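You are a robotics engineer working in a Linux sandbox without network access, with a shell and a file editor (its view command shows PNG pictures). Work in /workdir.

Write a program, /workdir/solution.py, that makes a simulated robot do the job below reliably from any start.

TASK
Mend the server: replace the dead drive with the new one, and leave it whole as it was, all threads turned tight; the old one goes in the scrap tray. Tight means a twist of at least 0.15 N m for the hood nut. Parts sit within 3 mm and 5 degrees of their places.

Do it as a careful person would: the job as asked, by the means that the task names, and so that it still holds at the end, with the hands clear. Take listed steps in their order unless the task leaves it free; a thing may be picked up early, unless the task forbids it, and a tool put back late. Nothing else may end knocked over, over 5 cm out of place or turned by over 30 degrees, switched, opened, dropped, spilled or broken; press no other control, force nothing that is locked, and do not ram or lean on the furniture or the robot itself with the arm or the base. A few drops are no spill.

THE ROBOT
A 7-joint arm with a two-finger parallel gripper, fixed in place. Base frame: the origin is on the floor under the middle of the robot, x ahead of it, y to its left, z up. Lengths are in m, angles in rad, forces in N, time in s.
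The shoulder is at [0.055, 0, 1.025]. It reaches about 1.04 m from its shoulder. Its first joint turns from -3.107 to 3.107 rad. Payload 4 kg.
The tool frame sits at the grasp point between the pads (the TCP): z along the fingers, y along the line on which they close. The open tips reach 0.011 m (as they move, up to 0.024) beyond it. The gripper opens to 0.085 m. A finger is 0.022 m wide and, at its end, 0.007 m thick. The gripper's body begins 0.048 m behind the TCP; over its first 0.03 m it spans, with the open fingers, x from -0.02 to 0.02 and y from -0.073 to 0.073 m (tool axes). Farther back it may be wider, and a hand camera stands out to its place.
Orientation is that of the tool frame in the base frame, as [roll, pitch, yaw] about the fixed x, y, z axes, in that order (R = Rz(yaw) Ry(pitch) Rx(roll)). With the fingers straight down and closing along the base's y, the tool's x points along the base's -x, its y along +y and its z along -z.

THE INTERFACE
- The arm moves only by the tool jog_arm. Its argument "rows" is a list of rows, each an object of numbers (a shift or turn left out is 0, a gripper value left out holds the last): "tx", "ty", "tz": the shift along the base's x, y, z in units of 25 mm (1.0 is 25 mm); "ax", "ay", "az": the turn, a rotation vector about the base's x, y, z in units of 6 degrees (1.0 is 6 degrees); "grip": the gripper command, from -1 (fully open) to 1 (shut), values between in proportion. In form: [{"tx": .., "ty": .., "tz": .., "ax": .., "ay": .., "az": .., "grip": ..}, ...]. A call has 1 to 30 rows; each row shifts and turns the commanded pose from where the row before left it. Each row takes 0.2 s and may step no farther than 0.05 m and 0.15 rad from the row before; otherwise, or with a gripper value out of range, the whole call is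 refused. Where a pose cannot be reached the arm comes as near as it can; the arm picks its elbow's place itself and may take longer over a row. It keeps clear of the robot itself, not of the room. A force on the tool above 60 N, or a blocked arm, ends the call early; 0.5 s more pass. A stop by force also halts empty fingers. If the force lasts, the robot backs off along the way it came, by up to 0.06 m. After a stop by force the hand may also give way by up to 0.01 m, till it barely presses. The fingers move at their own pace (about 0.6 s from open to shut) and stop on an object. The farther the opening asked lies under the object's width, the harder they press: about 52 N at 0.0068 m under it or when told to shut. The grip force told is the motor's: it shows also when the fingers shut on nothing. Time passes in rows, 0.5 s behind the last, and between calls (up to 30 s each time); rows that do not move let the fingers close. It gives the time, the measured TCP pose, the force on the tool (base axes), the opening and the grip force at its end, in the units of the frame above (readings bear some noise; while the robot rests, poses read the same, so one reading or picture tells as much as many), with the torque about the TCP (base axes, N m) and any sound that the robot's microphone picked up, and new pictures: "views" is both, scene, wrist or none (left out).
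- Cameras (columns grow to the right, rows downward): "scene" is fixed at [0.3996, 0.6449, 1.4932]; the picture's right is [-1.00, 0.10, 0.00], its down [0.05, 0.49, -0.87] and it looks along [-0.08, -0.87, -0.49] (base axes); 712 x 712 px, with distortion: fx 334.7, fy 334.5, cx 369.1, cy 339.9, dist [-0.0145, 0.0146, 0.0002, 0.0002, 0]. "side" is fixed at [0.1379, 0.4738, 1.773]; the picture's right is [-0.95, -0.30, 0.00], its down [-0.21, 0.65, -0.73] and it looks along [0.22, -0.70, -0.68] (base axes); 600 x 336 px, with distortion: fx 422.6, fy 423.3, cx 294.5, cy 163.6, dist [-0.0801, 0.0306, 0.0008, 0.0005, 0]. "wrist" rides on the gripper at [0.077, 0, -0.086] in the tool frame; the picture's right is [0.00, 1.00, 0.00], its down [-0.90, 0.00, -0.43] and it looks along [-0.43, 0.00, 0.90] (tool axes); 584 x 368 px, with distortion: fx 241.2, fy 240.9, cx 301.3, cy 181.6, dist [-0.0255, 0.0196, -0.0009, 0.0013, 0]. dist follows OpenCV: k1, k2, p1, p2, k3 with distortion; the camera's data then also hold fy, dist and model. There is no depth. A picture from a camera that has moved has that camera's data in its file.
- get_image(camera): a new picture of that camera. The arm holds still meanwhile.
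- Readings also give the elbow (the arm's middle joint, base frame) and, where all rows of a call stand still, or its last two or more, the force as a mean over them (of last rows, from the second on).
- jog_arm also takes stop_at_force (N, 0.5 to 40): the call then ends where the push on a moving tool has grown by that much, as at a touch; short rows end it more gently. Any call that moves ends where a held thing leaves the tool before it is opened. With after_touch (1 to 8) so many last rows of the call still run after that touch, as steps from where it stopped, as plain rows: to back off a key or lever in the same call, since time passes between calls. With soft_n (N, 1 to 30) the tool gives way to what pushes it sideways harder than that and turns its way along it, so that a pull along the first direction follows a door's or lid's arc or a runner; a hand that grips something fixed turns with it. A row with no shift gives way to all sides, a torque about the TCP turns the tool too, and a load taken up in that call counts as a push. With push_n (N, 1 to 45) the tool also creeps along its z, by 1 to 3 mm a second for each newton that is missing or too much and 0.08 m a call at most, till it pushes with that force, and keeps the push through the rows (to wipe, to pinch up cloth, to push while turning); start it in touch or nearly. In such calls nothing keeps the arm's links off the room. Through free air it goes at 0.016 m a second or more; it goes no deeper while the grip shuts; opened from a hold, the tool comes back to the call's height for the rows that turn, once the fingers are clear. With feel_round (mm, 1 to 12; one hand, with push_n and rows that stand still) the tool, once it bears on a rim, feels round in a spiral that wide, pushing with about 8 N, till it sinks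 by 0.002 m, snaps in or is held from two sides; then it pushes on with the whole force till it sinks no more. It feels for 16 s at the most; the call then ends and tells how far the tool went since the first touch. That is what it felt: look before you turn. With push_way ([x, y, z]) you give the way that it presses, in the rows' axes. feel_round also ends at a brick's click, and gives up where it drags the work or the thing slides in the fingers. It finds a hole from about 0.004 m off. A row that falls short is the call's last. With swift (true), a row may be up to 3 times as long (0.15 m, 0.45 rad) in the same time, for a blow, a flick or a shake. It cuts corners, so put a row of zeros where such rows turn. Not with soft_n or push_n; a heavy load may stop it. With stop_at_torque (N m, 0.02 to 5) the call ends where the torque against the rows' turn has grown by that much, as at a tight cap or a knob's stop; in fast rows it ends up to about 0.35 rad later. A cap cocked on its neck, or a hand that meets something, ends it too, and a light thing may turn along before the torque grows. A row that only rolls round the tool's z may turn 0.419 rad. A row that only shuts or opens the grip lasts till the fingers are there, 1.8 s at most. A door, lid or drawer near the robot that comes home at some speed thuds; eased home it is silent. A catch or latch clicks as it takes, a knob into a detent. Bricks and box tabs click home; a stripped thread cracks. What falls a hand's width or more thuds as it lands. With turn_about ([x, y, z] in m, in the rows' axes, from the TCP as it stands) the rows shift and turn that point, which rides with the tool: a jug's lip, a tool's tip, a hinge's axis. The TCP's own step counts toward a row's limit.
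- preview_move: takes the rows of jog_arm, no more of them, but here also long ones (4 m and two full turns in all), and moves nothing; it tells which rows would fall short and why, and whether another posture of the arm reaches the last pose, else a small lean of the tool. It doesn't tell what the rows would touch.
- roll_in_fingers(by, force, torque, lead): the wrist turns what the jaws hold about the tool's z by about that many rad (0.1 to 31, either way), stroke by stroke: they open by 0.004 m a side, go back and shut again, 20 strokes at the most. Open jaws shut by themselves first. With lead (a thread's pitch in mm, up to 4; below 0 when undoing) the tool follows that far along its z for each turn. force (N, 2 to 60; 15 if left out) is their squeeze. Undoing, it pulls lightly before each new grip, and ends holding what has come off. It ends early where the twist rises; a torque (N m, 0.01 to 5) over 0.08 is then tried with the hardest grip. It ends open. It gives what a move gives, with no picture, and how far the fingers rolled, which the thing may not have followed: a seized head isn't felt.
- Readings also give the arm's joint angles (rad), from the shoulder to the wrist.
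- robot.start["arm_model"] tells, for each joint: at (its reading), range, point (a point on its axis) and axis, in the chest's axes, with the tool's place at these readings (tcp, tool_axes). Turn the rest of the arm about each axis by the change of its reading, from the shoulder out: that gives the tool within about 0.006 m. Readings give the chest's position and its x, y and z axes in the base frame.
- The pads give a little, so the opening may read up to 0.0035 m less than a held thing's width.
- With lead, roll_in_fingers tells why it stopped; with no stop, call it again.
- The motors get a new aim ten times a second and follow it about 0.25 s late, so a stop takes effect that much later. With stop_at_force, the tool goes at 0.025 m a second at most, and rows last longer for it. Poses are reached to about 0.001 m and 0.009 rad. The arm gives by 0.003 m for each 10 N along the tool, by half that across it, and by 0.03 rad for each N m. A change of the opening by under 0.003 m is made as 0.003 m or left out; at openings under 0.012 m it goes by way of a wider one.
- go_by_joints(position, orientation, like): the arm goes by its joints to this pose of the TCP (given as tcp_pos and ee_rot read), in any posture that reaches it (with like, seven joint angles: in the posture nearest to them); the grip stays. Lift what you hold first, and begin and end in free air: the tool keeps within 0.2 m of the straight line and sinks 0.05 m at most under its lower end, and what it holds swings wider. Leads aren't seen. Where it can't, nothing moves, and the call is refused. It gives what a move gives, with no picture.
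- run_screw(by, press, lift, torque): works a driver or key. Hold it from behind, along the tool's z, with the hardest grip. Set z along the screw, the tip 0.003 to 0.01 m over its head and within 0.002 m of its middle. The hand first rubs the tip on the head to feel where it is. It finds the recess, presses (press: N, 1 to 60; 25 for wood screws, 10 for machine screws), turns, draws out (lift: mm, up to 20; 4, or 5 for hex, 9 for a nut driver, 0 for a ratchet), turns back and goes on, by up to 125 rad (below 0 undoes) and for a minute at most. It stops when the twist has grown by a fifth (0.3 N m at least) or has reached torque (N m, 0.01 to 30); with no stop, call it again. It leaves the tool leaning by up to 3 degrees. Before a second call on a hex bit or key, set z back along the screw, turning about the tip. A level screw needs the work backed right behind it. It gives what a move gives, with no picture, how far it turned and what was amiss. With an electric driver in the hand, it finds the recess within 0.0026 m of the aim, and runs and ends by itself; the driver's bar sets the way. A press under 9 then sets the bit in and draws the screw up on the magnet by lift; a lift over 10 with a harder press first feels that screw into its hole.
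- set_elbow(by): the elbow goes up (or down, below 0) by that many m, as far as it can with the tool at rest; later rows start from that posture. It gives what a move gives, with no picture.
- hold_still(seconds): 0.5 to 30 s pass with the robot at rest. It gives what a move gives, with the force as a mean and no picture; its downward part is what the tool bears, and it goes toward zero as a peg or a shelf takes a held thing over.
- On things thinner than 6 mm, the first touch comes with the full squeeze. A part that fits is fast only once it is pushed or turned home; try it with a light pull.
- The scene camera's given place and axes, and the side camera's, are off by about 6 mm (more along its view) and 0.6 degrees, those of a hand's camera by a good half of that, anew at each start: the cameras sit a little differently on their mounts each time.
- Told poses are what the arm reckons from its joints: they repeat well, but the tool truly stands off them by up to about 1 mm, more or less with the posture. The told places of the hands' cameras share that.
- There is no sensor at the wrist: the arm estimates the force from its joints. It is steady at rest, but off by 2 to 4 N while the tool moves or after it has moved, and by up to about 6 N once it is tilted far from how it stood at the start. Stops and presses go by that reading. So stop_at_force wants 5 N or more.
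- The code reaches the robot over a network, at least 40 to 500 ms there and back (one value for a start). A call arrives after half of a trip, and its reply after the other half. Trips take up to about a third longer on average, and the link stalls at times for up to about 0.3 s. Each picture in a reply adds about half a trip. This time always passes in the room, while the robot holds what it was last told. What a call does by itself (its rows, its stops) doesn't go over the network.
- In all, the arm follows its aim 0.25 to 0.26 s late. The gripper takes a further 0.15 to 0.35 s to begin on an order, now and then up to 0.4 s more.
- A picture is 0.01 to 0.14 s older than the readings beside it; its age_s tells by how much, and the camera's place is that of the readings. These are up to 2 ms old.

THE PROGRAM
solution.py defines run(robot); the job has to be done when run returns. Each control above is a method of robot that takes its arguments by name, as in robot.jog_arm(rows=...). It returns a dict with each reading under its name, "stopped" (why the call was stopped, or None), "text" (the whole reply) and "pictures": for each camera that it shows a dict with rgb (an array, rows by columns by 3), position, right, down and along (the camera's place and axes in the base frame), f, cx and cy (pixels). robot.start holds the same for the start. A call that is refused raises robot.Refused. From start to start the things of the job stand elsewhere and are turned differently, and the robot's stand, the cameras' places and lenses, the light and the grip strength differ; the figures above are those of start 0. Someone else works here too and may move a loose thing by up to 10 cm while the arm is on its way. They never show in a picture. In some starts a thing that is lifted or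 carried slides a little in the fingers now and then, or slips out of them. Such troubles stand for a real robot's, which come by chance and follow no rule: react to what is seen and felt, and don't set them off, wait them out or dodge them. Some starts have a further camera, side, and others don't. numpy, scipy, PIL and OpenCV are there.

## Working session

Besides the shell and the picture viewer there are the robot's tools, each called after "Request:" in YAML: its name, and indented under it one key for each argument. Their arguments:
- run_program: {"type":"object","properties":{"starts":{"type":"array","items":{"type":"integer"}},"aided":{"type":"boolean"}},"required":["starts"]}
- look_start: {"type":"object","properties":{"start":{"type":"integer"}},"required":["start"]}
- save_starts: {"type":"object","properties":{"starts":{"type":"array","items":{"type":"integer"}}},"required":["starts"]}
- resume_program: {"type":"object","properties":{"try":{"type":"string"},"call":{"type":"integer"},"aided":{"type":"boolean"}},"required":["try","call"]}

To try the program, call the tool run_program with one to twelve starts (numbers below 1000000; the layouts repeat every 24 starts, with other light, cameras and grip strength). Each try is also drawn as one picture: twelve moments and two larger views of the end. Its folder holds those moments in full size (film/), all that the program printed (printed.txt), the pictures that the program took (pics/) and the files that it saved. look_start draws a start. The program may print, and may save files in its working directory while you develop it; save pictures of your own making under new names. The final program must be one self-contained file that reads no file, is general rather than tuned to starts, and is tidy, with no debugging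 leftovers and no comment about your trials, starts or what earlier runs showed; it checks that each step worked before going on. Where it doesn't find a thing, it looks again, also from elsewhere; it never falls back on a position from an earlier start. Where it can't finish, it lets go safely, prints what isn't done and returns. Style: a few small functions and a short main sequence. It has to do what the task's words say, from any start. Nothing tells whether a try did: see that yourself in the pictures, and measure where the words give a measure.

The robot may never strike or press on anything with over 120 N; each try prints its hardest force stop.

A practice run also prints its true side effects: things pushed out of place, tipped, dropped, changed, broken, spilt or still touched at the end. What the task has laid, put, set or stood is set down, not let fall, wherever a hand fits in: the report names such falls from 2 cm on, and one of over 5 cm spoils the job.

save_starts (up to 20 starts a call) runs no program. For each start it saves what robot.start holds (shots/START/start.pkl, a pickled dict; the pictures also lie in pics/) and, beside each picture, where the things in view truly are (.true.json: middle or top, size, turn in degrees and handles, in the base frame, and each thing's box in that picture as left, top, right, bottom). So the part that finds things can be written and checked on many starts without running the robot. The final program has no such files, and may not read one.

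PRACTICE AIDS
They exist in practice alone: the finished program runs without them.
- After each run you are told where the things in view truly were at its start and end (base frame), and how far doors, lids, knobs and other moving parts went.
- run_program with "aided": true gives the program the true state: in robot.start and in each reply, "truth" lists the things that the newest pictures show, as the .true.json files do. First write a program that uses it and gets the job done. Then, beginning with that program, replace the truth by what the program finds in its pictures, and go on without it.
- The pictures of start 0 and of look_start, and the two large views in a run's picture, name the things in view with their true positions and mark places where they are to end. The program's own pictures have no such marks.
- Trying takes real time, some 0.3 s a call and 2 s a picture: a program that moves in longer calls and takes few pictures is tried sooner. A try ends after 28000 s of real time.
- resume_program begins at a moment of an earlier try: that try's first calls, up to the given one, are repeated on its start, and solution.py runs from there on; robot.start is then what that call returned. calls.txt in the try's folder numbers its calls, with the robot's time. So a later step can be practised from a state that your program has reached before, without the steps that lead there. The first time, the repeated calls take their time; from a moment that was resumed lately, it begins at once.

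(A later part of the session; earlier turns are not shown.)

```bash
cd /workdir; cat dev/parts.py
```

```text
# ---------------------------------------------------------------- the parts
# Each part's frame lies in the middle of its foot. The server's x runs along the row of bays.

CASE_HEIGHT, HOOD_HEIGHT, POST_TOP = 0.083, 0.049, 0.129
HANDLE_LENGTH, HANDLE_WIDTH, HANDLE_HEIGHT = 0.044, 0.014, 0.018
HOOD_TOP = CASE_HEIGHT + HOOD_HEIGHT
STUDS = (-0.064, 0.064)
BAYS, BAY_FLOOR = (-0.036, -0.012, 0.012, 0.036), 0.012
NUT_RADIUS, NUT_HEIGHT, COLLAR_HEIGHT, NUT_PITCH = 0.0107, 0.013, 0.0035, 0.8
DRIVE_THICKNESS, DRIVE_WIDTH, DRIVE_BODY, DRIVE_HEIGHT = 0.015, 0.072, 0.1, 0.115
TRAY_FLOOR, TRAY_HEIGHT = 0.004, 0.034

SERVER_SHAPE = box(0.08, 0.05, 0, HOOD_TOP)
HOOD_BOX, HOOD_WALL = box(0.08, 0.05, 0, HOOD_HEIGHT), 0.002
HANDLE_SHAPE = box(HANDLE_LENGTH / 2, HANDLE_WIDTH / 2, HOOD_HEIGHT, HOOD_HEIGHT + HANDLE_HEIGHT)
HOOD_SHAPE = np.vstack([HOOD_BOX, HANDLE_SHAPE])
DRIVE_SHAPE, DRIVE_NECK = box(0.008, 0.037, 0, DRIVE_HEIGHT), np.array([0, 0, 0.07])
TRAY_SHAPE = box(0.085, 0.075, 0, TRAY_HEIGHT)

# A nut is a knurled wheel on a narrower collar.
NUT_RIMS = [circle(NUT_RADIUS, z, count=48) for z in (COLLAR_HEIGHT, NUT_HEIGHT - 0.0004)]
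NUT_WHEEL, NUT_COLLAR = np.vstack(NUT_RIMS)[:, :3], np.vstack([circle(0.0074, z) for z in (0, COLLAR_HEIGHT)])[:, :3]
NUT_SHAPE = np.vstack([NUT_WHEEL, NUT_COLLAR])
NUT_ON_SIDE, NUT_FLIPPED = resting(NUT_SHAPE, (0, np.pi / 2, 0)), resting(NUT_SHAPE, (0, np.pi, 0))

# The flat faces of a drive: those of its coloured body and tab, and those of its bare disk and its labels.
DRIVE_BLOCK = box(0.0075, 0.036, 0, DRIVE_BODY)
DRIVE_COLOURED = np.vstack([sides(DRIVE_BLOCK), sides(box(0.006, 0.018, DRIVE_BODY, DRIVE_HEIGHT))[:5]])
DRIVE_PLAIN = np.vstack([sides(box(0.0075, 0.033, 0, 0.067))[[0, 1, 5]], sides(box(0.0075, 0.025, 0.0755, 0.092))[:2],
                         sides(box(0.0075, 0.027, 0.011, 0.062))[:2], sides(box(0.0041, 0.0155, 0, DRIVE_HEIGHT))[4:5]])


def server_edges(eye):
    return rectangle(0.08, 0.05, HOOD_TOP)


def hood_edges(eye):
    return rectangle(0.08, 0.05, HOOD_HEIGHT)


def hood_faces(eye):
    """The hood's faces that are turned most toward `eye`. Those seen at a slant only mirror the bench."""
    cosines = facing(sides(HOOD_BOX), eye)
    return sides(HOOD_BOX)[cosines >= min(0.35, cosines.max())]


def hood_outline(eye):
    return np.vstack(borders(hood_faces(eye), 0.004))


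def case_edges(eye):
    """The labels on the drives' tabs, the two posts and the rim."""
    return np.vstack([rectangle(0.0041, 0.0155, BAY_FLOOR + DRIVE_HEIGHT, x, 0.002) for x in BAYS]
                     + [circle(0.0057, POST_TOP, x, 24) for x in STUDS]
                     + [rectangle(0.0765, 0.0465, CASE_HEIGHT, step=0.005)])


def nut_outline(eye):
    """The wheel's outline, and what stands out from it of the collar's."""
    wheel, collar = (silhouette(shape, eye, 0.0013) for shape in (NUT_WHEEL, NUT_COLLAR))
    rays = collar[:, :3] - eye
    on_wheel = eye[:2] + rays[:, :2] * (COLLAR_HEIGHT - eye[2]) / rays[:, 2:]
    return np.vstack([wheel, collar[np.linalg.norm(on_wheel, axis=1) > NUT_RADIUS]])


def nut_edges(eye):
    """The wheel's rim toward the eye and what shows of the other; on the underside, the collar and the hole too."""
    lower, upper = NUT_RIMS
    if eye[2] > 0:
        return np.vstack([upper, near_side(lower, eye)])
    collar = [near_side(circle(0.007, z), eye) for z in (0, COLLAR_HEIGHT)]
    return np.vstack([lower, near_side(upper, eye), circle(0.003, 0, count=24), *collar])


def drive_edges(eye):
    shown = DRIVE_PLAIN[facing(DRIVE_PLAIN, eye) > 0.25]
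    return np.vstack(borders(shown, 0.002) + [silhouette(DRIVE_BLOCK, eye, 0.004)])


def paint_hood(view, pose):
    return view.covered(apply(pose, np.vstack(hood_faces(view.eye_in(pose))))) & view.clear


def paint_drive(view, pose):
    """The mask that a drive's colour makes in a picture."""
    mask, eye = np.zeros_like(view.clear), view.eye_in(pose)
    for faces, value in ((DRIVE_COLOURED, 1), (DRIVE_PLAIN, 0)):
        for pixels in view.project(apply(pose, faces))[facing(faces, eye) > 0]:
            cv2.fillConvexPoly(mask, np.int32(pixels * 16), value, shift=4)
    return mask & view.clear


# A place where the fingers, closing along the y of `site`, can take a piece of a part. They may lean by `lean` at most.
# necks: how far up the site's z they take it when they come straight down that axis, and when they lean.
Hold = namedtuple("Hold", "site piece width necks lean")
QUARTERS = [frame(turn=(0, 0, turn)) for turn in ROUND[::3]]
NUT_HOLDS = [Hold(frame(turn=(0, 0, turn)), NUT_SHAPE, 2 * NUT_RADIUS, (0.0067, 0.0067), 4) for turn in ROUND]
NUT_HOLDS += [Hold(frame((0, 0, NUT_HEIGHT / 2), (turn, 0, 0)), NUT_SHAPE, NUT_HEIGHT, (0, 0), 4)
              for turn in ROUND[3::6]]
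NUT_HOLDS += [Hold(frame(turn=(0, 0, turn)) @ frame((aside, 0, 0)), NUT_SHAPE, 2 * NUT_RADIUS, (0.0067, 0.0067), 0.1)
              for turn in np.arange(24) * np.pi / 12 for aside in (-0.006, -0.003, 0.003, 0.006)]
DRIVE_HOLDS = [Hold(site, DRIVE_SHAPE, width, (0.083, 0.064), 4)
               for site, width in zip(QUARTERS, [DRIVE_WIDTH, DRIVE_THICKNESS] * 2)]
HOOD_HOLDS = [Hold(site, HANDLE_SHAPE, width, (0.056, 0.056), 1)
              for site, width in zip(QUARTERS, [HANDLE_WIDTH, HANDLE_LENGTH] * 2)]
HOOD_HOLDS += [Hold(frame((end, 0, 0), (np.pi, 0, 0)) @ site, HOOD_BOX, HOOD_WALL, (-0.01, -0.01), 0.9)
               for end in (-0.079, 0.079) for site in QUARTERS[1::2]]

# edges: those that show best when a part stands upright; outline: when it doesn't. room: its margin on the bench.
Part = namedtuple("Part", "name shape edges outline room holds paint", defaults=[None] * 5)
SERVER = Part("server", SERVER_SHAPE, server_edges, server_edges, 0.012)
CASE = Part("open case", SERVER_SHAPE, case_edges)
HOOD = Part("hood", HOOD_SHAPE, hood_edges, hood_outline, 0.03, HOOD_HOLDS, paint_hood)
NUT = Part("nut", NUT_SHAPE, nut_edges, nut_outline, 0.035, NUT_HOLDS)
DEAD_DRIVE = Part("dead drive", DRIVE_SHAPE, drive_edges, drive_edges, 0.04, DRIVE_HOLDS, paint_drive)
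NEW_DRIVE = DEAD_DRIVE._replace(name="new drive")
TRAY, HOLDER = Part("scrap tray", TRAY_SHAPE), Part("drive holder", box(0.045, 0.06, 0, 0.02))

# The boxes that the hand has to keep out of.
SOLIDS = {CASE.name: [box(0.08, 0.05, 0, CASE_HEIGHT), box(0.044, 0.034, 0, BAY_FLOOR + DRIVE_HEIGHT),
                      *(box(0.005, 0.005, 0, HOOD_TOP + 0.01) + (x, 0, 0) for x in STUDS)],
          HOOD.name: [HOOD_BOX, HANDLE_SHAPE],
          TRAY.name: walls(0.085, 0.075, TRAY_HEIGHT),
          HOLDER.name: [box(0.012, 0.04, 0, 0.02), *walls(0.045, 0.06, 0.008)],
          NEW_DRIVE.name: [DRIVE_SHAPE]}


def edges_at(part, pose):
    return part.edges if tilt_of(pose) < 0.12 or part is NUT and tilt_of(pose) > 3 else part.outline


def is_orange(view):
    return (view.tint[..., 0] < -0.3) & (view.tint[..., 1] > 0.3) & (view.smooth[..., 0] > 90)


def is_red(view):
    return (view.tint[..., 0] < -0.4) & (view.tint[..., 1] < 0.25) & (view.smooth[..., 0] > 50)


def is_blue(view):
    return (view.tint[..., 0] > 0) & (view.tint[..., 1] < -0.18) & (view.smooth[..., 2] > 50)


def is_green(view, bench_tint):
    tint = view.tint - bench_tint
    return ndimage.binary_opening((tint[..., 0] > 0.05) & (tint[..., 1] > 0.075), np.ones((2, 2)))


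def is_bench(view, bench_tint):
    return np.linalg.norm(cv2.blur(view.tint, (3, 3)) - bench_tint, axis=2) < 0.08


def is_metal(view, metal_tint):
    grey = np.linalg.norm(cv2.blur(view.tint, (3, 3)) - metal_tint, axis=2) < 0.07
    bright = view.grey > 0.45 * np.median(view.grey)
    return ndimage.binary_opening(ndimage.binary_fill_holes(grey & bright & (view.clear > 0)), np.ones((9, 9)))


def crop_to_bench(view, bench_tint):
    """Leave out of a picture what is seen against the floor."""
    for patch in blobs(is_bench(view, bench_tint), 1, 40)[:1]:
        view.clear &= cv2.fillConvexPoly(np.zeros_like(view.clear), cv2.convexHull(np.int32(patch)), 1)
    return view


def tint_round(view, pose, radii):
    """The commonest tint on rings round a pose."""
    tints = view.read(view.tint, apply(pose, np.vstack([circle(radius, 0, count=100)[:, :3] for radius in radii])))
    if not len(tints):
        return np.zeros(2)
    alike = np.linalg.norm(tints[:, None] - tints, axis=2) < 0.04
    return tints[alike[alike.sum(axis=1).argmax()]].mean(axis=0)


def spot_hoods(view, z, z_spread=0.0):
    """Hoods with their foot near height z: a dark handle amid the right outline."""
    for patch in dark_patches(view, z + HOOD_HEIGHT, 0.04):
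        handle, length, width = footprint(view, patch, z + HOOD_HEIGHT + 0.7 * HANDLE_HEIGHT)
        if 0.03 < length < 0.065 and 0.008 < width < 0.032:
            guess = level((*handle[:2, 3], z), yaw_of(handle))
            pose, share = fit_edges([view], hood_edges, guess, (0.01, 0.01, z_spread, 0, 0, 0.2))
            if apart(pose, guess) < 0.012:
                yield pose, share


def handle_contrast(views, hood):
    """How a hood's handle stands out from what shows at both its ends. A hidden one is given the benefit of doubt."""
    def colours(*places):
        points = apply(hood, [(x, 0, HOOD_HEIGHT + 0.7 * HANDLE_HEIGHT) for x in places])
        logs = np.log(np.vstack([view.read(view.smooth, points) for view in views]) + 8)
        return 4 * logs - 3.4 * logs.mean(axis=1, keepdims=True)

    samples = colours(-0.012, 0, 0.012), colours(-0.032, -0.04), colours(0.032, 0.04)
    if hood[2, 2] < -0.5 or not all(map(len, samples)):
        return 0.1
    handle, left, right = (np.median(sample, axis=0) for sample in samples)
    return np.linalg.norm([handle - left, handle - right], axis=1).min() - 0.4 * np.linalg.norm(left - right)


def fit_drive(views, rough, overlap):
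    drive, _ = fit_edges(views, drive_edges, rough, [0.003] * 3 + [0.05] * 3, (4, 3, 2, 2))
    upright = level(apply(drive, DRIVE_NECK) - DRIVE_NECK, yaw_of(drive))
    return upright if tilt_of(drive) < 0.1 else drive, overlap


def fit_fallen_hood(views, rough, overlap):
    """Fit a hood's box, which may be rolled against `rough`; then tell its top by the dark handle."""
    def rolled(pose, angle):
        return pose @ frame((0, 0, HOOD_HEIGHT / 2), (angle, 0, 0)) @ frame((0, 0, -HOOD_HEIGHT / 2))

    def fitted(guess):
        for reaches in ((16, 12, 8), (8, 5, 3, 2)):
            guess, share = fit_edges(views, hood_outline, guess, [0.01] * 3 + [0.15] * 3, reaches)
        return guess, share if overlap > 0.6 else 0

    hood, share = best(fitted(shifted(rolled(rough, angle), z=z))
                       for angle in np.linspace(-0.45, 0.45, 7) for z in (-0.015, 0, 0.015))
    return max(hood, rolled(hood, np.pi), key=lambda pose: handle_contrast(views, pose)), share


def spot_servers(view):
    """Hoods at any height that stand out from a coloured ground, as their likenesses on the leaflet don't."""
    for hood, share in chain(*(spot_hoods(view, z, 0.03) for z in np.arange(0.62, 0.95, 0.025))):
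        ground = tint_round(view, hood, (0.12, 0.15, 0.2))
        if share > 0.7 and np.linalg.norm(ground - tint_round(view, shifted(hood, z=HOOD_HEIGHT), (0.035,))) > 0.08:
            yield hood, share


def shoulder_shares(view, colour, case):
    """For each bay, how much of its drive's shoulders shows this colour."""
    spots = np.array(list(product((-0.004, 0, 0.004), (-0.032, -0.027, 0.027, 0.032), [BAY_FLOOR + DRIVE_BODY])))
    return [view.read(colour, apply(case, spots + (x, 0, 0))).sum() / len(spots) for x in BAYS]


def spot_cases(view, z):
    """Open cases that stand at height z, by their edges and the blue shoulders of the good drives."""
    def fitted(guess, spread, reaches):
        case, share = fit_edges([view], case_edges, guess, (spread, spread, 0, 0, 0, 20 * spread), reaches)
        return case, (share + np.mean(shoulder_shares(view, blue, case))) / 2

    blue = is_blue(view)
    for patch in blobs(blue, 60, view.span(0.045, z + BAY_FLOOR + DRIVE_BODY))[:2]:
        block = footprint(view, patch, z + BAY_FLOOR + DRIVE_BODY)[0]
        rough, _ = best(fitted(level((*block[:2, 3], z), yaw_of(block) + turn) @ frame((x, 0, 0)), 0.01, (8, 5, 3, 2))
                        for turn in (0, np.pi / 2) for x in np.arange(-0.024, 0.025, 0.004))
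        yield fitted(rough, 0.005, (3, 2, 2))


def spot_trays(view, z):
    for patch in blobs(is_orange(view), 400, 2)[:3]:
        rim, *size = footprint(view, patch, z + TRAY_HEIGHT)
        yield shifted(rim, z=-TRAY_HEIGHT), 1 - 8 * np.abs(size - np.ptp(TRAY_SHAPE[:, :2], axis=0)).sum()


def spot_colour(view, mask, z, gap):
    """Patches of a part's colour near height z, in pieces up to `gap` apart, with how much of the part each is."""
    for patch in blobs(mask, 40, view.span(gap, z))[:5]:
        pose, length, _ = footprint(view, patch, z)
        if 0.04 < length < 0.3:
            yield pose, len(patch) / view.span(0.025, z) ** 2


def shows_hole(view, place):
    """Whether the middle is dark, as it is in a nut that lies flat at this place."""
    middle, around = (view.sample(view.grey, view.project(apply(place, points))) for points in
                      (lattice(box(0.002, 0.002, NUT_HEIGHT, NUT_HEIGHT), (5, 5, 1)), circle(0.006, NUT_HEIGHT)[:, :3]))
    return middle.min() < 0.8 * np.percentile(around, 25)


def shows_collar(view, nut):
    """Whether the collar's side shows as a dark arc, as it does on a nut that lies upside down at this pose."""
    def brightness(radius, z):
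        angles = np.arctan2(*view.eye_in(nut)[1::-1]) + np.linspace(-0.9, 0.9, 15)
        arc = np.column_stack([radius * np.cos(angles), radius * np.sin(angles), np.full(15, z)])
        return view.sample(view.rgb, view.project(apply(nut, arc))).mean() + 8

    return brightness(0.007, COLLAR_HEIGHT / 2) < 0.93 * min(brightness(0.0052, 0), brightness(0.0088, COLLAR_HEIGHT))


def spot_flat_nuts(view, z, where):
    """Nuts that lie flat at height z, at places that `where` allows."""
    def edges(eye):
        return np.vstack([nut_edges(eye), circle(0.0028, NUT_HEIGHT, count=12)])

    guesses = [frame((x, y, z)) for x, y, _ in rings(view, z + NUT_HEIGHT, NUT_RADIUS)]
    for guess in [guess for guess in guesses[:40] if where(guess)][:6]:
        nut, share = best(fit_edges([view], edges, shifted(guess, x, y), (0.002, 0.002, 0, 0, 0, 0), (3, 2, 2))
                          for x, y in product((0, -0.004, 0.004), repeat=2))
        yield nut, share if shows_hole(view, nut) else 0.6 * share


def spot_fallen_nuts(view, z, where):
    """Nuts that lie on their side at height z, at places that `where` allows."""
    def merit(fit):
        """A nut is greyer than its shadow on the green bench."""
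        return fit[1] - 10 * view.tint[view.covered(apply(fit[0], NUT_SHAPE)) > 0, 0].mean()

    for patch in dark_patches(view, z, 0.025, (0.6, 0.7, 0.8)):
        middle, length, width = footprint(view, patch, z + NUT_RADIUS)
        place = frame((*middle[:2, 3], z))
        if 0.016 < length < 0.034 and width > 0.008 and where(place):
            pivots = [shifted(place, x, y) for x, y in ((0, 0), *circle(0.003, 0, count=4)[:, :2])]
            fits = [fit_edges([view], nut_outline, pivot @ frame(turn=(0, 0, turn)) @ NUT_ON_SIDE,
                              (0.003, 0.003, 0, 0, 0, 0.3), (4, 3, 2, 2), pivot) for pivot in pivots for turn in ROUND]
            nut, share = max(fits, key=merit)
            mask = view.covered(apply(nut, NUT_SHAPE))
            common = mask[patch[:, 1], patch[:, 0]].sum()
            share = (share + common / (mask.sum() + len(patch) - common)) / 2
            yield nut, 0.6 * share if shows_hole(view, place) else share


def spot_nuts(view, z, where):
    return chain(spot_flat_nuts(view, z, where), spot_fallen_nuts(view, z, where))
```

```bash
cd /workdir; cat dev/l.sh dev/at.sh; cat dev/p.py | head -40; ls runs/046_start102 | head; dev/l.sh 046_102 "SETBACK\|> \(take_nut\|put_nut\|fetch\|take_hood\|scrap\|fit_new\|put_hood\)" 80 150
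```

```text
#!/bin/bash
# l.sh run_start from_pattern [lines] [cols]
f=/workdir/runs/${1/_/_start}/log.txt
awk -v p="$2" 'index($0,p){on=1} on' $f | sed -E 's/^ +//; s/ M\[[^]]*\]//; s/ q7 [-0-9.]+//; s/stop_at_force/saf/; s/the commanded pose (is now the measured one|now lies.*got)//; s/: the force on the tool changed by as much as was asked//; s/, /,/g' | head -${3:-40} | cut -c1-${4:-200}
#!/bin/bash
# at.sh run_start from to [cols]  : log lines between two call numbers
awk -v a="$2" -v b="$3" '{ if (match($0,/^ *#[0-9]+/)) { n=substr($0,RSTART,RLENGTH); gsub(/[ #]/,"",n); n+=0 } if (n>=a && n<=b) print }' /workdir/runs/${1/_/_start}/log.txt | sed -E 's/^ +//; s/ M\[[^]]*\]//; s/ q7 [-0-9.]+//; s/stop_at_force/saf/; s/the commanded pose (is now the measured one|now lies.*got)//; s/: the force on the tool changed by as much as was asked//; s/, /,/g; s/jog_arm //; s/ camera=wrist//' | cut -c1-${4:-200}
import sys,cv2,numpy as np,pickle,glob
# p.py cols scale run:call[:cam][@crop] | file
cols,sc=int(sys.argv[1]),float(sys.argv[2]); T=[]; R={}
for f in sys.argv[3:]:
    crop=None; lab=f
    if '@' in f: f,c=f.split('@'); crop=list(map(int,c.split(',')))
    if ':' in f:
        a=f.split(':'); run=a[0] if '/' in a[0] else 'runs/'+a[0].replace('_','_start')
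        if run not in R: R[run]=pickle.load(open(run+'/rec.pkl','rb'))
        a[1]=next(i for i in range(int(a[1]),len(R[run])) if R[run][i][2]['pictures']); lab=f'{a[0]}:{a[1]}'
        im=cv2.imdecode(R[run][int(a[1])][2]['pictures'][a[2] if len(a)>2 else 'wrist']['rgb'],1)[:,:,::-1].copy()
    else: im=cv2.imread(f)
    if crop: im=im[crop[1]:crop[3],crop[0]:crop[2]]
    im=cv2.resize(im,None,fx=sc,fy=sc,interpolation=cv2.INTER_CUBIC if sc>=1 else cv2.INTER_AREA)
    cv2.putText(im,lab.split('@')[0][-28:],(4,14),0,0.45,(0,255,255),1); T.append(im)
h=max(t.shape[0] for t in T); w=max(t.shape[1] for t in T)
T=[np.pad(t,((0,h-t.shape[0]),(0,w-t.shape[1]),(0,0))) for t in T]
while len(T)%cols: T.append(T[0]*0)
cv2.imwrite('/workdir/pics/a.jpg',np.vstack([np.hstack(T[i:i+cols]) for i in range(0,len(T),cols)]),[1,90])
calls.txt
film
film.png
log.txt
pics
printed.txt
rec.pkl
solution.pyawk: warning: escape sequence `\|' treated as plain `|'
awk: warning: escape sequence `\(' treated as plain `('
awk: warning: escape sequence `\)' treated as plain `)'
```

```bash
cd /workdir; cat dev/wrap.py | head -120; cat dev/util.py
```

```text
# ======== development wrapper (not part of the final program)
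import pickle, traceback, os, time as _time
_LOG = None
_STATE = dict(depth=0, n=0, truth={}, quiet=0)


def _fmt(x):
    if isinstance(x, np.ndarray) and x.shape == (4, 4):
        return f"<{x[0,3]:.4f},{x[1,3]:.4f},{x[2,3]:.4f} y{np.degrees(yaw_of(x)):.1f} t{min(tilt_of(x), np.pi - tilt_of(x)):.3f}>"
    if isinstance(x, np.ndarray):
        return str(np.round(x, 4).tolist()) if x.size < 8 else f"[{x.shape}]"
    if isinstance(x, (float, np.floating)):
        return f"{x:.4f}"
    if isinstance(x, (tuple, list)):
        return x.name if hasattr(x, "name") else "(" + ",".join(map(_fmt, x[:3])) + ")"
    if isinstance(x, (str, int, bool, np.bool_)) or x is None:
        return str(x)
    return "_"


def _say(*a):
    if _LOG:
        print("  " * _STATE["depth"] + " ".join(map(str, a)), file=_LOG, flush=True)


SLIPS = {}  # (part name, number of its carry) -> path length after which it is let fall
_CARRY = dict(counts={}, key=None, gone=0.0, arm=None)
_grasp = Arm.grasp


def _counting_grasp(self, part, *a):
    _grasp(self, part, *a)
    _CARRY["counts"][part.name] = _CARRY["counts"].get(part.name, 0) + 1
    _CARRY.update(key=(part.name, _CARRY["counts"][part.name]), gone=0.0, arm=self)


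Arm.grasp = _counting_grasp


def _inject(robot, name, k):
    arm = _CARRY["arm"]
    if name != "jog_arm" or not arm or not arm.part or _CARRY["key"] not in SLIPS or "tx" not in k["rows"][0]:
        return None
    for i, row in enumerate(k["rows"]):
        _CARRY["gone"] += 0.025 * np.linalg.norm([row["tx"], row["ty"], row["tz"]])
        if _CARRY["gone"] > SLIPS[_CARRY["key"]]:
            print(f"INJECT {_CARRY['key']} at {SLIPS.pop(_CARRY['key']):.3f}")
            rows = [dict(each) for each in k["rows"][:i + 3]]
            rows[i]["grip"] = max(-1, 1 - 2 * (arm.width + 0.007) / OPEN)
            robot.jog_arm(**{**k, "rows": rows})
            r = dict(robot.jog_arm(rows=[{"grip": 1.0}]))
            r["stopped"] = "the held thing left the tool"
            r["text"] += "\nthe held thing left the tool"
            return r


class _Proxy:
    def __init__(self, robot, replay=None, upto=0):
        self._robot, self.record = robot, []
        self.replay, self.upto, self.dir = None, upto, replay
        self.Refused = robot.Refused if robot else RuntimeError
        if replay:
            self.replay = pickle.load(open(f"{replay}/rec.pkl", "rb"))
            self.start = self._unpack(self.replay[0][2])
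        else:
            self.start = robot.start
        self.record.append(("start", {}, self._pack(self.start)))
        self._truth(self.start)

    def _pack(self, r):
        r = dict(r)
        r["pictures"] = {k: {**p, "rgb": cv2.imencode(".png", p["rgb"], [cv2.IMWRITE_PNG_COMPRESSION, 1])[1]} for k, p in (r.get("pictures") or {}).items()}
        return r

    def _unpack(self, r):
        r = dict(r)
        r["pictures"] = {k: {**p, "rgb": cv2.imdecode(p["rgb"], 1)} for k, p in r["pictures"].items()}
        return r

    def _truth(self, r):
        out = []
        nuts = 0
        for t in r.get("truth") or []:
            if "centre" in t:
                key = t["name"]
                if "server drive" in key:
                    continue
                if "nut" in key:
                    nuts += 1; key += str(nuts)
                v = (tuple(t["centre"]), t["yaw"], t["tilt"])
                if _STATE["truth"].get(key) != v:
                    _STATE["truth"][key] = v
                    out.append(f"{key} {list(t['centre'])} y{t['yaw']} t{t['tilt']}")
        if out:
            _say("   TRUTH", "; ".join(out))

    def __getattr__(self, name):
        def call(**k):
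            n = len(self.record)
            if self.replay and n <= self.upto:
                if n >= len(self.replay) or self.replay[n][0] != name:
                    raise SystemError(f"replay differs at {n}: {name}")
                r = self._unpack(self.replay[n][2])
            else:
                if self._robot is None:
                    raise SystemExit("end of replay")
                r = _inject(self._robot, name, k) or getattr(self._robot, name)(**k)
            self.record.append((name, k, self._pack(r)))
            _STATE["n"] = n
            opts = " ".join(f"{a}={b}" for a, b in k.items() if a != "rows")
            if "rows" in k:
                rows = k["rows"]
                opts = (f"grip={rows[0]['grip']:.2f} " if "grip" in rows[0] else f"x{len(rows)} ") + opts
            if "tcp_pos" in r:
                skip = ("chest", "elbow", "joint", "mean force", "stops so", "t:", "tcp_pos", "ee_rot", "ft_force", "wrist_torque", "finger_gap", "grip_force")
                rest = " | ".join(l for l in r["text"].split("\n") if l.strip() and not l.startswith(skip))
                _say(f"#{n} t{r['t']:.0f} {name} {opts} p{list(r['tcp_pos'])} F{list(r['ft_force'])} M{list(r['wrist_torque'])} gap {r['finger_gap']} gf {r['grip_force']} q7 {r['joint angles'][6]}", rest[:330])
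            else:
import pickle,sys
exec(open('/workdir/dev/geo.py').read()); exec(open('/workdir/dev/view.py').read())
def toolof(e):
    T=np.eye(4); T[:3,:3]=Rotation.from_euler('xyz',e['ee_rot']).as_matrix(); T[:3,3]=e['tcp_pos']; return T
def load(s):
    D=pickle.load(open(f'/workdir/data/a_{s}.pkl','rb'))
    V={e['tag']:View(e['pic'],tool=toolof(e),gap=e['gap']) for e in D['log']}
    T={}
    for e in D['log'][::-1]:
        for t in e['truth']:
            if 'centre' in t: T[t['name']]=level(t['centre'][:2]+[t['foot_top_z'][0]],np.radians(t['yaw']))
    return D,V,T
def draw(v,model=None,pose=None,sc=2,mask=True,crop=None):
    im=cv2.resize(v.rgb[:,:,::-1].astype(np.uint8),None,fx=sc,fy=sc,interpolation=cv2.INTER_CUBIC)
    if mask:
        c,_=cv2.findContours(cv2.resize(1-v.clear,None,fx=sc,fy=sc,interpolation=cv2.INTER_NEAREST),0,1); cv2.drawContours(im,c,-1,(0,255,255),1)
    if model is not None:
        P=v.project(apply(pose,model[:,:3]))
        for p in (P+0.5)*sc-0.5: cv2.circle(im,tuple(np.round(p*16).astype(int)),14,(255,0,255),-1,cv2.LINE_AA,4)
    if crop: im=im[crop[1]*sc:crop[3]*sc,crop[0]*sc:crop[2]*sc]
    return im
def grid(T,cols,out='/workdir/pics/a.jpg'):
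    h=max(t.shape[0] for t in T); w=max(t.shape[1] for t in T)
    T=[np.pad(t,((0,h-t.shape[0]),(0,w-t.shape[1]),(0,0))) for t in T]
    while len(T)%cols: T.append(T[0]*0)
    cv2.imwrite(out,np.vstack([np.hstack(T[i:i+cols]) for i in range(0,len(T),cols)]),[1,92])
np.set_printoptions(suppress=True,linewidth=170)
import json,glob
def camtool():
    e=pickle.load(open('/workdir/data/a_4.pkl','rb'))['log']
    M=[np.linalg.inv(toolof(x))@View(x['pic']).told for x in e]
    return np.mean(M,0)
CT=camtool()
def fromfile(f,gap=0.085,mount=np.eye(4)):
    j=json.load(open(f.replace('.png','.json'))); j['rgb']=cv2.imread(f)[:,:,::-1]
    v=View(j); return View(j,mount,v.told@np.linalg.inv(CT),gap)
def rect(v,pose,xs,ys,res=0.00025,axes=(0,1),w=0.0):
    X,Y=np.meshgrid(np.arange(xs[0],xs[1],res),np.arange(ys[1],ys[0],-res))
    P=np.full(X.shape+(3,),w); P[...,axes[0]]=X; P[...,axes[1]]=Y
    im=v.sample(v.rgb,v.project(apply(pose,P)),cv2.INTER_CUBIC)
    im=np.clip(255*(np.clip(im,0,255)/255)**0.7,0,255)[:,:,::-1].astype(np.uint8).copy()
    for x in np.arange(np.ceil(xs[0]*100),xs[1]*100):
        u=int(round((x/100-xs[0])/res)); im[::4,min(u,im.shape[1]-1)]=(0,255,255); cv2.putText(im,str(int(x*10)),(u+1,10),0,0.35,(0,255,255))
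    for y in np.arange(np.ceil(ys[0]*100),ys[1]*100):
        u=int(round((ys[1]-y/100)/res)); im[min(u,im.shape[0]-1),::4]=(0,255,255); cv2.putText(im,str(int(y*10)),(0,u-1),0,0.35,(0,255,255))
    return im
exec(open('/workdir/dev/parts.py').read())
import re
_R={}
def rec(run):
    if run not in _R: _R[run]=pickle.load(open(f"/workdir/runs/{run.replace('_','_start')}/rec.pkl",'rb'))
    return _R[run]
def mount_of(run):
    m=[l for l in open(f"/workdir/runs/{run.replace('_','_start')}/log.txt") if ' fit (' in l and l.rstrip().endswith(']')]
    if not m: return np.eye(4)
    v=eval(m[-1][m[-1].rindex('['):]); return frame(v[:3],v[3:])
def recview(run,n,held=(),mount=None):
    R=rec(run); p=dict(R[n][2]['pictures']['wrist']); p['rgb']=cv2.imdecode(p['rgb'],1)
    e=next(x[2] for x in R[n::-1] if 'tcp_pos' in x[2])
    return View(p,mount_of(run) if mount is None else mount,toolof(e),e['finger_gap'],held)
def truth(run,n,name):
    return [t for t in rec(run)[n][2]['truth'] if t['name']==name and 'centre' in t]
def tint_of(run):
    R=rec(run); n=[i for i,x in enumerate(R) if x[0]=='get_image'][2]; v=recview(run,n)
    t=next(t for x in R for t in x[2].get('truth',[]) if t['name']=='server case' and 'centre' in t)
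    return tint_round(v,frame((*t['centre'][:2],0.74)),(0.15,0.2,0.25,0.3))
def shots(runs,free=True,skip=14):
    for run in runs:
        R=rec(run); M=mount_of(run); k=0; state={}
        for n,(name,_,r) in enumerate(R):
            if 'tcp_pos' in r: e=r
            if name!='get_image': continue
            k+=1
            if k<=skip or (free and e['grip_force']>10): continue
            yield run,n,recview(run,n,mount=M),[t for t in r['truth'] if 'centre' in t]
        _R.pop(run)
def runs_of(*ids): return [d.split('/')[-1].replace('_start','_') for i in ids for d in sorted(glob.glob(f'/workdir/runs/{i}_start*')) if glob.glob(d+'/rec.pkl')]
def viewof(e,held=()):
    p=dict(e['pic']); p['rgb']=cv2.imdecode(p['rgb'],1); return View(p,e['mount'],e['tool'],e['gap'],held)
```

```bash
cd /workdir; sed -n 120,199p dev/wrap.py; grep -n "^[^ ]\|!" runs/046_start102/log.txt | grep -v "^[0-9]*:#" | cut -c1-150 | head -70
```

```text
            else:
                if name != "preview_move" or "every row" not in r["text"]:
                    _say(f"#{n} {name} {opts}", r["text"][:200] if name == "preview_move" else "")
            self._truth(r)
            return r
        return call


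def _trace(owner, name):
    f = getattr(owner, name)

    def g(self, *a, **k):
        _say(">", name, *map(_fmt, a))
        _STATE["depth"] += 1
        try:
            r = f(self, *a, **k)
        except Setback as e:
            if not getattr(e, "said", 0):
                _say("!", name, e)
                print(f"#{_STATE['n']} {name}: {e}")
            e.said = 1
            raise
        finally:
            _STATE["depth"] -= 1
        if r is not None and _fmt(r) != "_":
            _say("<", name, _fmt(r))
        return r
    setattr(owner, name, g)


_SKIP = {"awkwardness", "looks_from", "search", "note", "colour", "look_again", "go", "look_from", "overview", "overviews", "above", "handier", "upright", "within_reach", "bay_pose", "bay_grip", "bearings", "amid_bench", "stands_at", "find_part", "turn_nut", "locate"}
for _c in [c for c in list(globals().values()) if isinstance(c, type) and c.__name__ in ("Job", "Lookout", "Handler")]:
    for _n, _f in list(vars(_c).items()):
        if callable(_f) and not _n.startswith("_") and _n not in _SKIP and not isinstance(_f, staticmethod):
            _trace(_c, _n)

_fit, _best = fit_edges, best


def fit_edges(*a, **k):
    r = _fit(*a, **k)
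    import sys
    if sys._getframe(1).f_code.co_name in ("look_again", "calibrate", "fit_drive"):
        _say("   fit", _fmt(r), _fmt(np.concatenate([a[0][0].mount[:3, 3], turn_of(a[0][0].mount)])) if len(a[0]) > 1 else "")
    return r


def best(fits):
    r = _best(fits)
    import sys
    if not sys._getframe(1).f_code.co_name.startswith(("spot_", "match_")):
        _say("   best", _fmt(r))
    return r


_match = match_masks


def match_masks(*a, **k):
    r = _match(*a, **k)
    _say("   masks", _fmt(r))
    return r


_run = run


def run(robot):
    global _LOG
    _LOG = open(globals().get("LOGFILE", "log.txt"), "w")
    proxy = _Proxy(robot, *globals().get("REPLAY", ()))
    try:
        globals().get("MAIN", _run)(proxy)
    except Exception:
        traceback.print_exc(file=_LOG)
        print(traceback.format_exc()[-600:])
    finally:
        if robot is not None:
            pickle.dump(proxy.record, open("rec.pkl", "wb"))
        _LOG.flush()
2:> survey
10:> feel_bench
30:> calibrate
55:> find_supplies
83:> bring_server_near
92:> take_nut_off -0.0640
156:          ! try_best the nut slipped out of the fingers
157:> free_hand
161:> take_nut_off -0.0640
199:> take_nut_off 0.0640
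261:          ! try_best the nut slipped out of the fingers
262:> free_hand
266:> take_nut_off 0.0640
301:> take_hood_off
358:> scrap_dead_drive
456:> fit_new_drive
550:> put_hood_on
644:> put_nut_on -0.0640
708:        ! find the nut is not to be seen
776:        ! find the nut is not to be seen
849:        ! find the nut is not to be seen
850:    ! find_nut no loose nut is to be seen
851:> free_hand
854:> put_nut_on -0.0640
927:        ! find the nut is not to be seen
995:        ! find the nut is not to be seen
1051:          ! line_up the nut is no longer where it was seen
1052:> free_hand
1056:> put_nut_on -0.0640
1134:        ! find the nut is not to be seen
1172:          ! line_up the nut is no longer where it was seen
1173:> free_hand
1177:> put_nut_on -0.0640
1261:        ! find the nut is not to be seen
1320:        ! find the nut is not to be seen
1381:          ! line_up the nut is no longer where it was seen
1382:> free_hand
1386:> put_nut_on -0.0640
1468:        ! find the nut is not to be seen
1534:        ! find the nut is not to be seen
1590:          ! line_up the nut is no longer where it was seen
1591:> free_hand
1595:> put_nut_on -0.0640
1676:        ! find the nut is not to be seen
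1744:        ! find the nut is not to be seen
1818:        ! find the nut is not to be seen
1819:    ! find_nut no loose nut is to be seen
1820:> free_hand
1823:> put_nut_on -0.0640
1914:        ! find the nut is not to be seen
1986:        ! find the nut is not to be seen
2043:          ! line_up the nut is no longer where it was seen
2044:> free_hand
2048:> put_nut_on -0.0640
2130:        ! find the nut is not to be seen
2202:        ! find the nut is not to be seen
2222:          ! line_up the nut is no longer where it was seen
2223:> free_hand
2227:> put_nut_on -0.0640
2299:        ! find the nut is not to be seen
2373:        ! find the nut is not to be seen
2432:          ! line_up the nut is no longer where it was seen
2433:> free_hand
2437:> put_nut_on -0.0640
2525:        ! find the nut is not to be seen
2596:        ! find the nut is not to be seen
2619:          ! line_up the nut is no longer where it was seen
2620:> free_hand
2624:> put_nut_on -0.0640
2695:        ! find the nut is not to be seen
```

```bash
cd /workdir; dev/at.sh 046_102 135 160 220; echo; dev/at.sh 046_102 240 262 220 | head -60;  sed -n 644,712p runs/046_start102/log.txt | sed -E 's/^ +//; s/ M\[[^]]*\]//' | cut -c1-130 | grep -v jog_arm
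```

```text
#136 t400 x8  p[0.372,-0.4493,0.9314] F[0.1,-1.1,-1.8] gap 0.038 gf 0.0 
#137 get_image 
best (<0.3273,-0.4945,0.7400 y-134.7 t0.000>,0.8636)
#138 t401 x1  p[0.372,-0.4493,0.9321] F[0.0,-1.2,-1.6] gap 0.038 gf 0.0 
< line_up <0.3273,-0.4945,0.7400 y-134.7 t0.000>
< over_stud <0.3723,-0.4490,0.8975 y-44.7 t0.000>
> nut_height -0.0640
#139 get_image 
> nut_on_hood
#141 t404 x8  p[0.3068,-0.4566,0.9575] F[0.3,-0.7,-2.9] gap 0.038 gf 0.0 
#142 t405 grip=-1.00  p[0.3068,-0.4567,0.9575] F[0.1,0.2,-3.1] gap 0.0853 gf 0.1 
#143 get_image 
best (None,0)
> take_nut_off 0.0640
> map_bench
#145 t408 x8  p[0.2886,-0.422,1.17] F[0.0,0.0,-4.5] gap 0.0853 gf 0.0 
#146 get_image 
#148 t411 x10  p[0.4757,-0.24,1.1699] F[-0.7,0.0,-3.2] gap 0.0853 gf 0.1 
#149 get_image 
#151 t416 x19  p[0.0341,-0.479,1.1698] F[0.0,0.5,-2.1] gap 0.0853 gf 0.0 
#152 get_image 
> find_server
> find server _ 0.1300
#154 t420 x13  p[0.3079,-0.4573,0.957] F[-1.6,-0.1,-2.2] gap 0.0853 gf 0.0 
#155 get_image 
#157 t421 x1  p[0.3074,-0.4575,0.9572] F[-1.6,-0.1,-2.2] gap 0.0853 gf 0.0 
#158 get_image 
best (<0.3273,-0.4947,0.8230 y45.3 t0.000>,0.9661)
< find <0.3273,-0.4947,0.8230 y45.3 t0.000>
> over_stud 0.0640
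#159 t422 grip=0.12  p[0.3071,-0.4575,0.9574] F[-0.9,0.3,-2.0] gap 0.0377 gf 0.0 
> line_up server <0.3273,-0.4947,0.7400 y-134.7 t0.000> <0.0640,0.0000,0.1575 y90.0 t0.000> 0.0350

#241 t755 x22  p[0.2882,-0.4225,1.1691] F[-0.5,-0.5,-4.0] gap 0.0304 gf 0.0 
#242 t756 grip=-1.00  p[0.288,-0.4225,1.1692] F[0.1,-0.4,-3.8] gap 0.0853 gf 0.1 
#243 get_image 
TRUTH dead drive [0.32,-0.504,0.81] y-135.0 t0
#245 t759 x10  p[0.4752,-0.2405,1.1692] F[-0.6,-0.9,-4.4] gap 0.0853 gf 0.2 
#246 get_image 
#248 t764 x19  p[0.0339,-0.4801,1.1689] F[1.2,0.2,-2.6] gap 0.0853 gf 0.0 
#249 get_image 
> find_tray
> find scrap tray _ 0.1300 0.7500
#251 t769 x21  p[0.4844,-0.3193,0.9569] F[-1.3,-0.2,-3.3] gap 0.0853 gf 0.1 
#252 get_image 
#254 t771 x1  p[0.484,-0.3195,0.9567] F[-1.3,-0.2,-3.1] gap 0.0853 gf 0.1 
#255 get_image 
best (<0.5182,-0.3446,0.7400 y45.4 t0.000>,0.9742)
< find <0.5182,-0.3446,0.7400 y45.4 t0.000>
< find_tray <0.5182,-0.3446,0.7400 y-134.6 t0.000>
> dead_bay
> find_case
> find open case _ 0.1300 0.5500
#257 t773 x9  p[0.3065,-0.4565,0.9573] F[0.8,1.1,-4.0] gap 0.0853 gf 0.1 
#258 get_image 
#260 t775 x1  p[0.3071,-0.4574,0.9571] F[0.5,1.3,-4.1] gap 0.0853 gf 0.1 
#261 get_image 
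best (<0.3272,-0.4946,0.7400 y45.3 t0.000>,0.8667)
< find <0.3272,-0.4946,0.7400 y45.3 t0.000>
#262 get_image 
< dead_bay 0.0120
> over_bay 0.0120
> line_up open case <0.3272,-0.4946,0.7400 y-134.7 t0.000> <0.0120,0.0000,0.1050 y0.0 t0.000> 0.0600
> put_nut_on -0.0640
> map_bench
#437 get_image camera=wrist 
#440 get_image camera=wrist 
#443 get_image camera=wrist 
> find_server
> find server _ 0.1300
#446 get_image camera=wrist 
#449 get_image camera=wrist 
best (<0.3271,-0.4947,0.8230 y45.1 t0.000>,1.0000)
< find <0.3271,-0.4947,0.8230 y45.1 t0.000>
> over_stud -0.0640
> line_up server <0.3271,-0.4947,0.7400 y-134.9 t0.000> <-0.0640,0.0000,0.1575 y90.0 t0.000> 0.0350
#453 get_image camera=wrist 
best (<0.3267,-0.4950,0.7400 y-134.9 t0.000>,0.9848)
< line_up <0.3267,-0.4950,0.7400 y-134.9 t0.000>
< over_stud <0.3719,-0.4497,0.8975 y-44.9 t0.000>
> nut_height -0.0640
#455 get_image camera=wrist 
> find_nut
> nut_on_hood
#459 get_image camera=wrist 
best (None,0)
> nut_on_bench 0.0220 0.6500
> find nut _ 0.0220 0.6500
#462 get_image camera=wrist 
#465 get_image camera=wrist 
best (None,0)
#468 get_image camera=wrist 
best (None,0)
#471 get_image camera=wrist 
best (None,0)
#474 get_image camera=wrist 
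#477 get_image camera=wrist 
#480 get_image camera=wrist 
#483 get_image camera=wrist 
best (None,0)
#486 get_image camera=wrist 
#489 get_image camera=wrist 
#492 get_image camera=wrist 
best (None,0)
#495 get_image camera=wrist 
! find the nut is not to be seen
> nut_on_bench 0.1100 0.7000
> find nut _ 0.1100 0.7000
#498 get_image camera=wrist 
```

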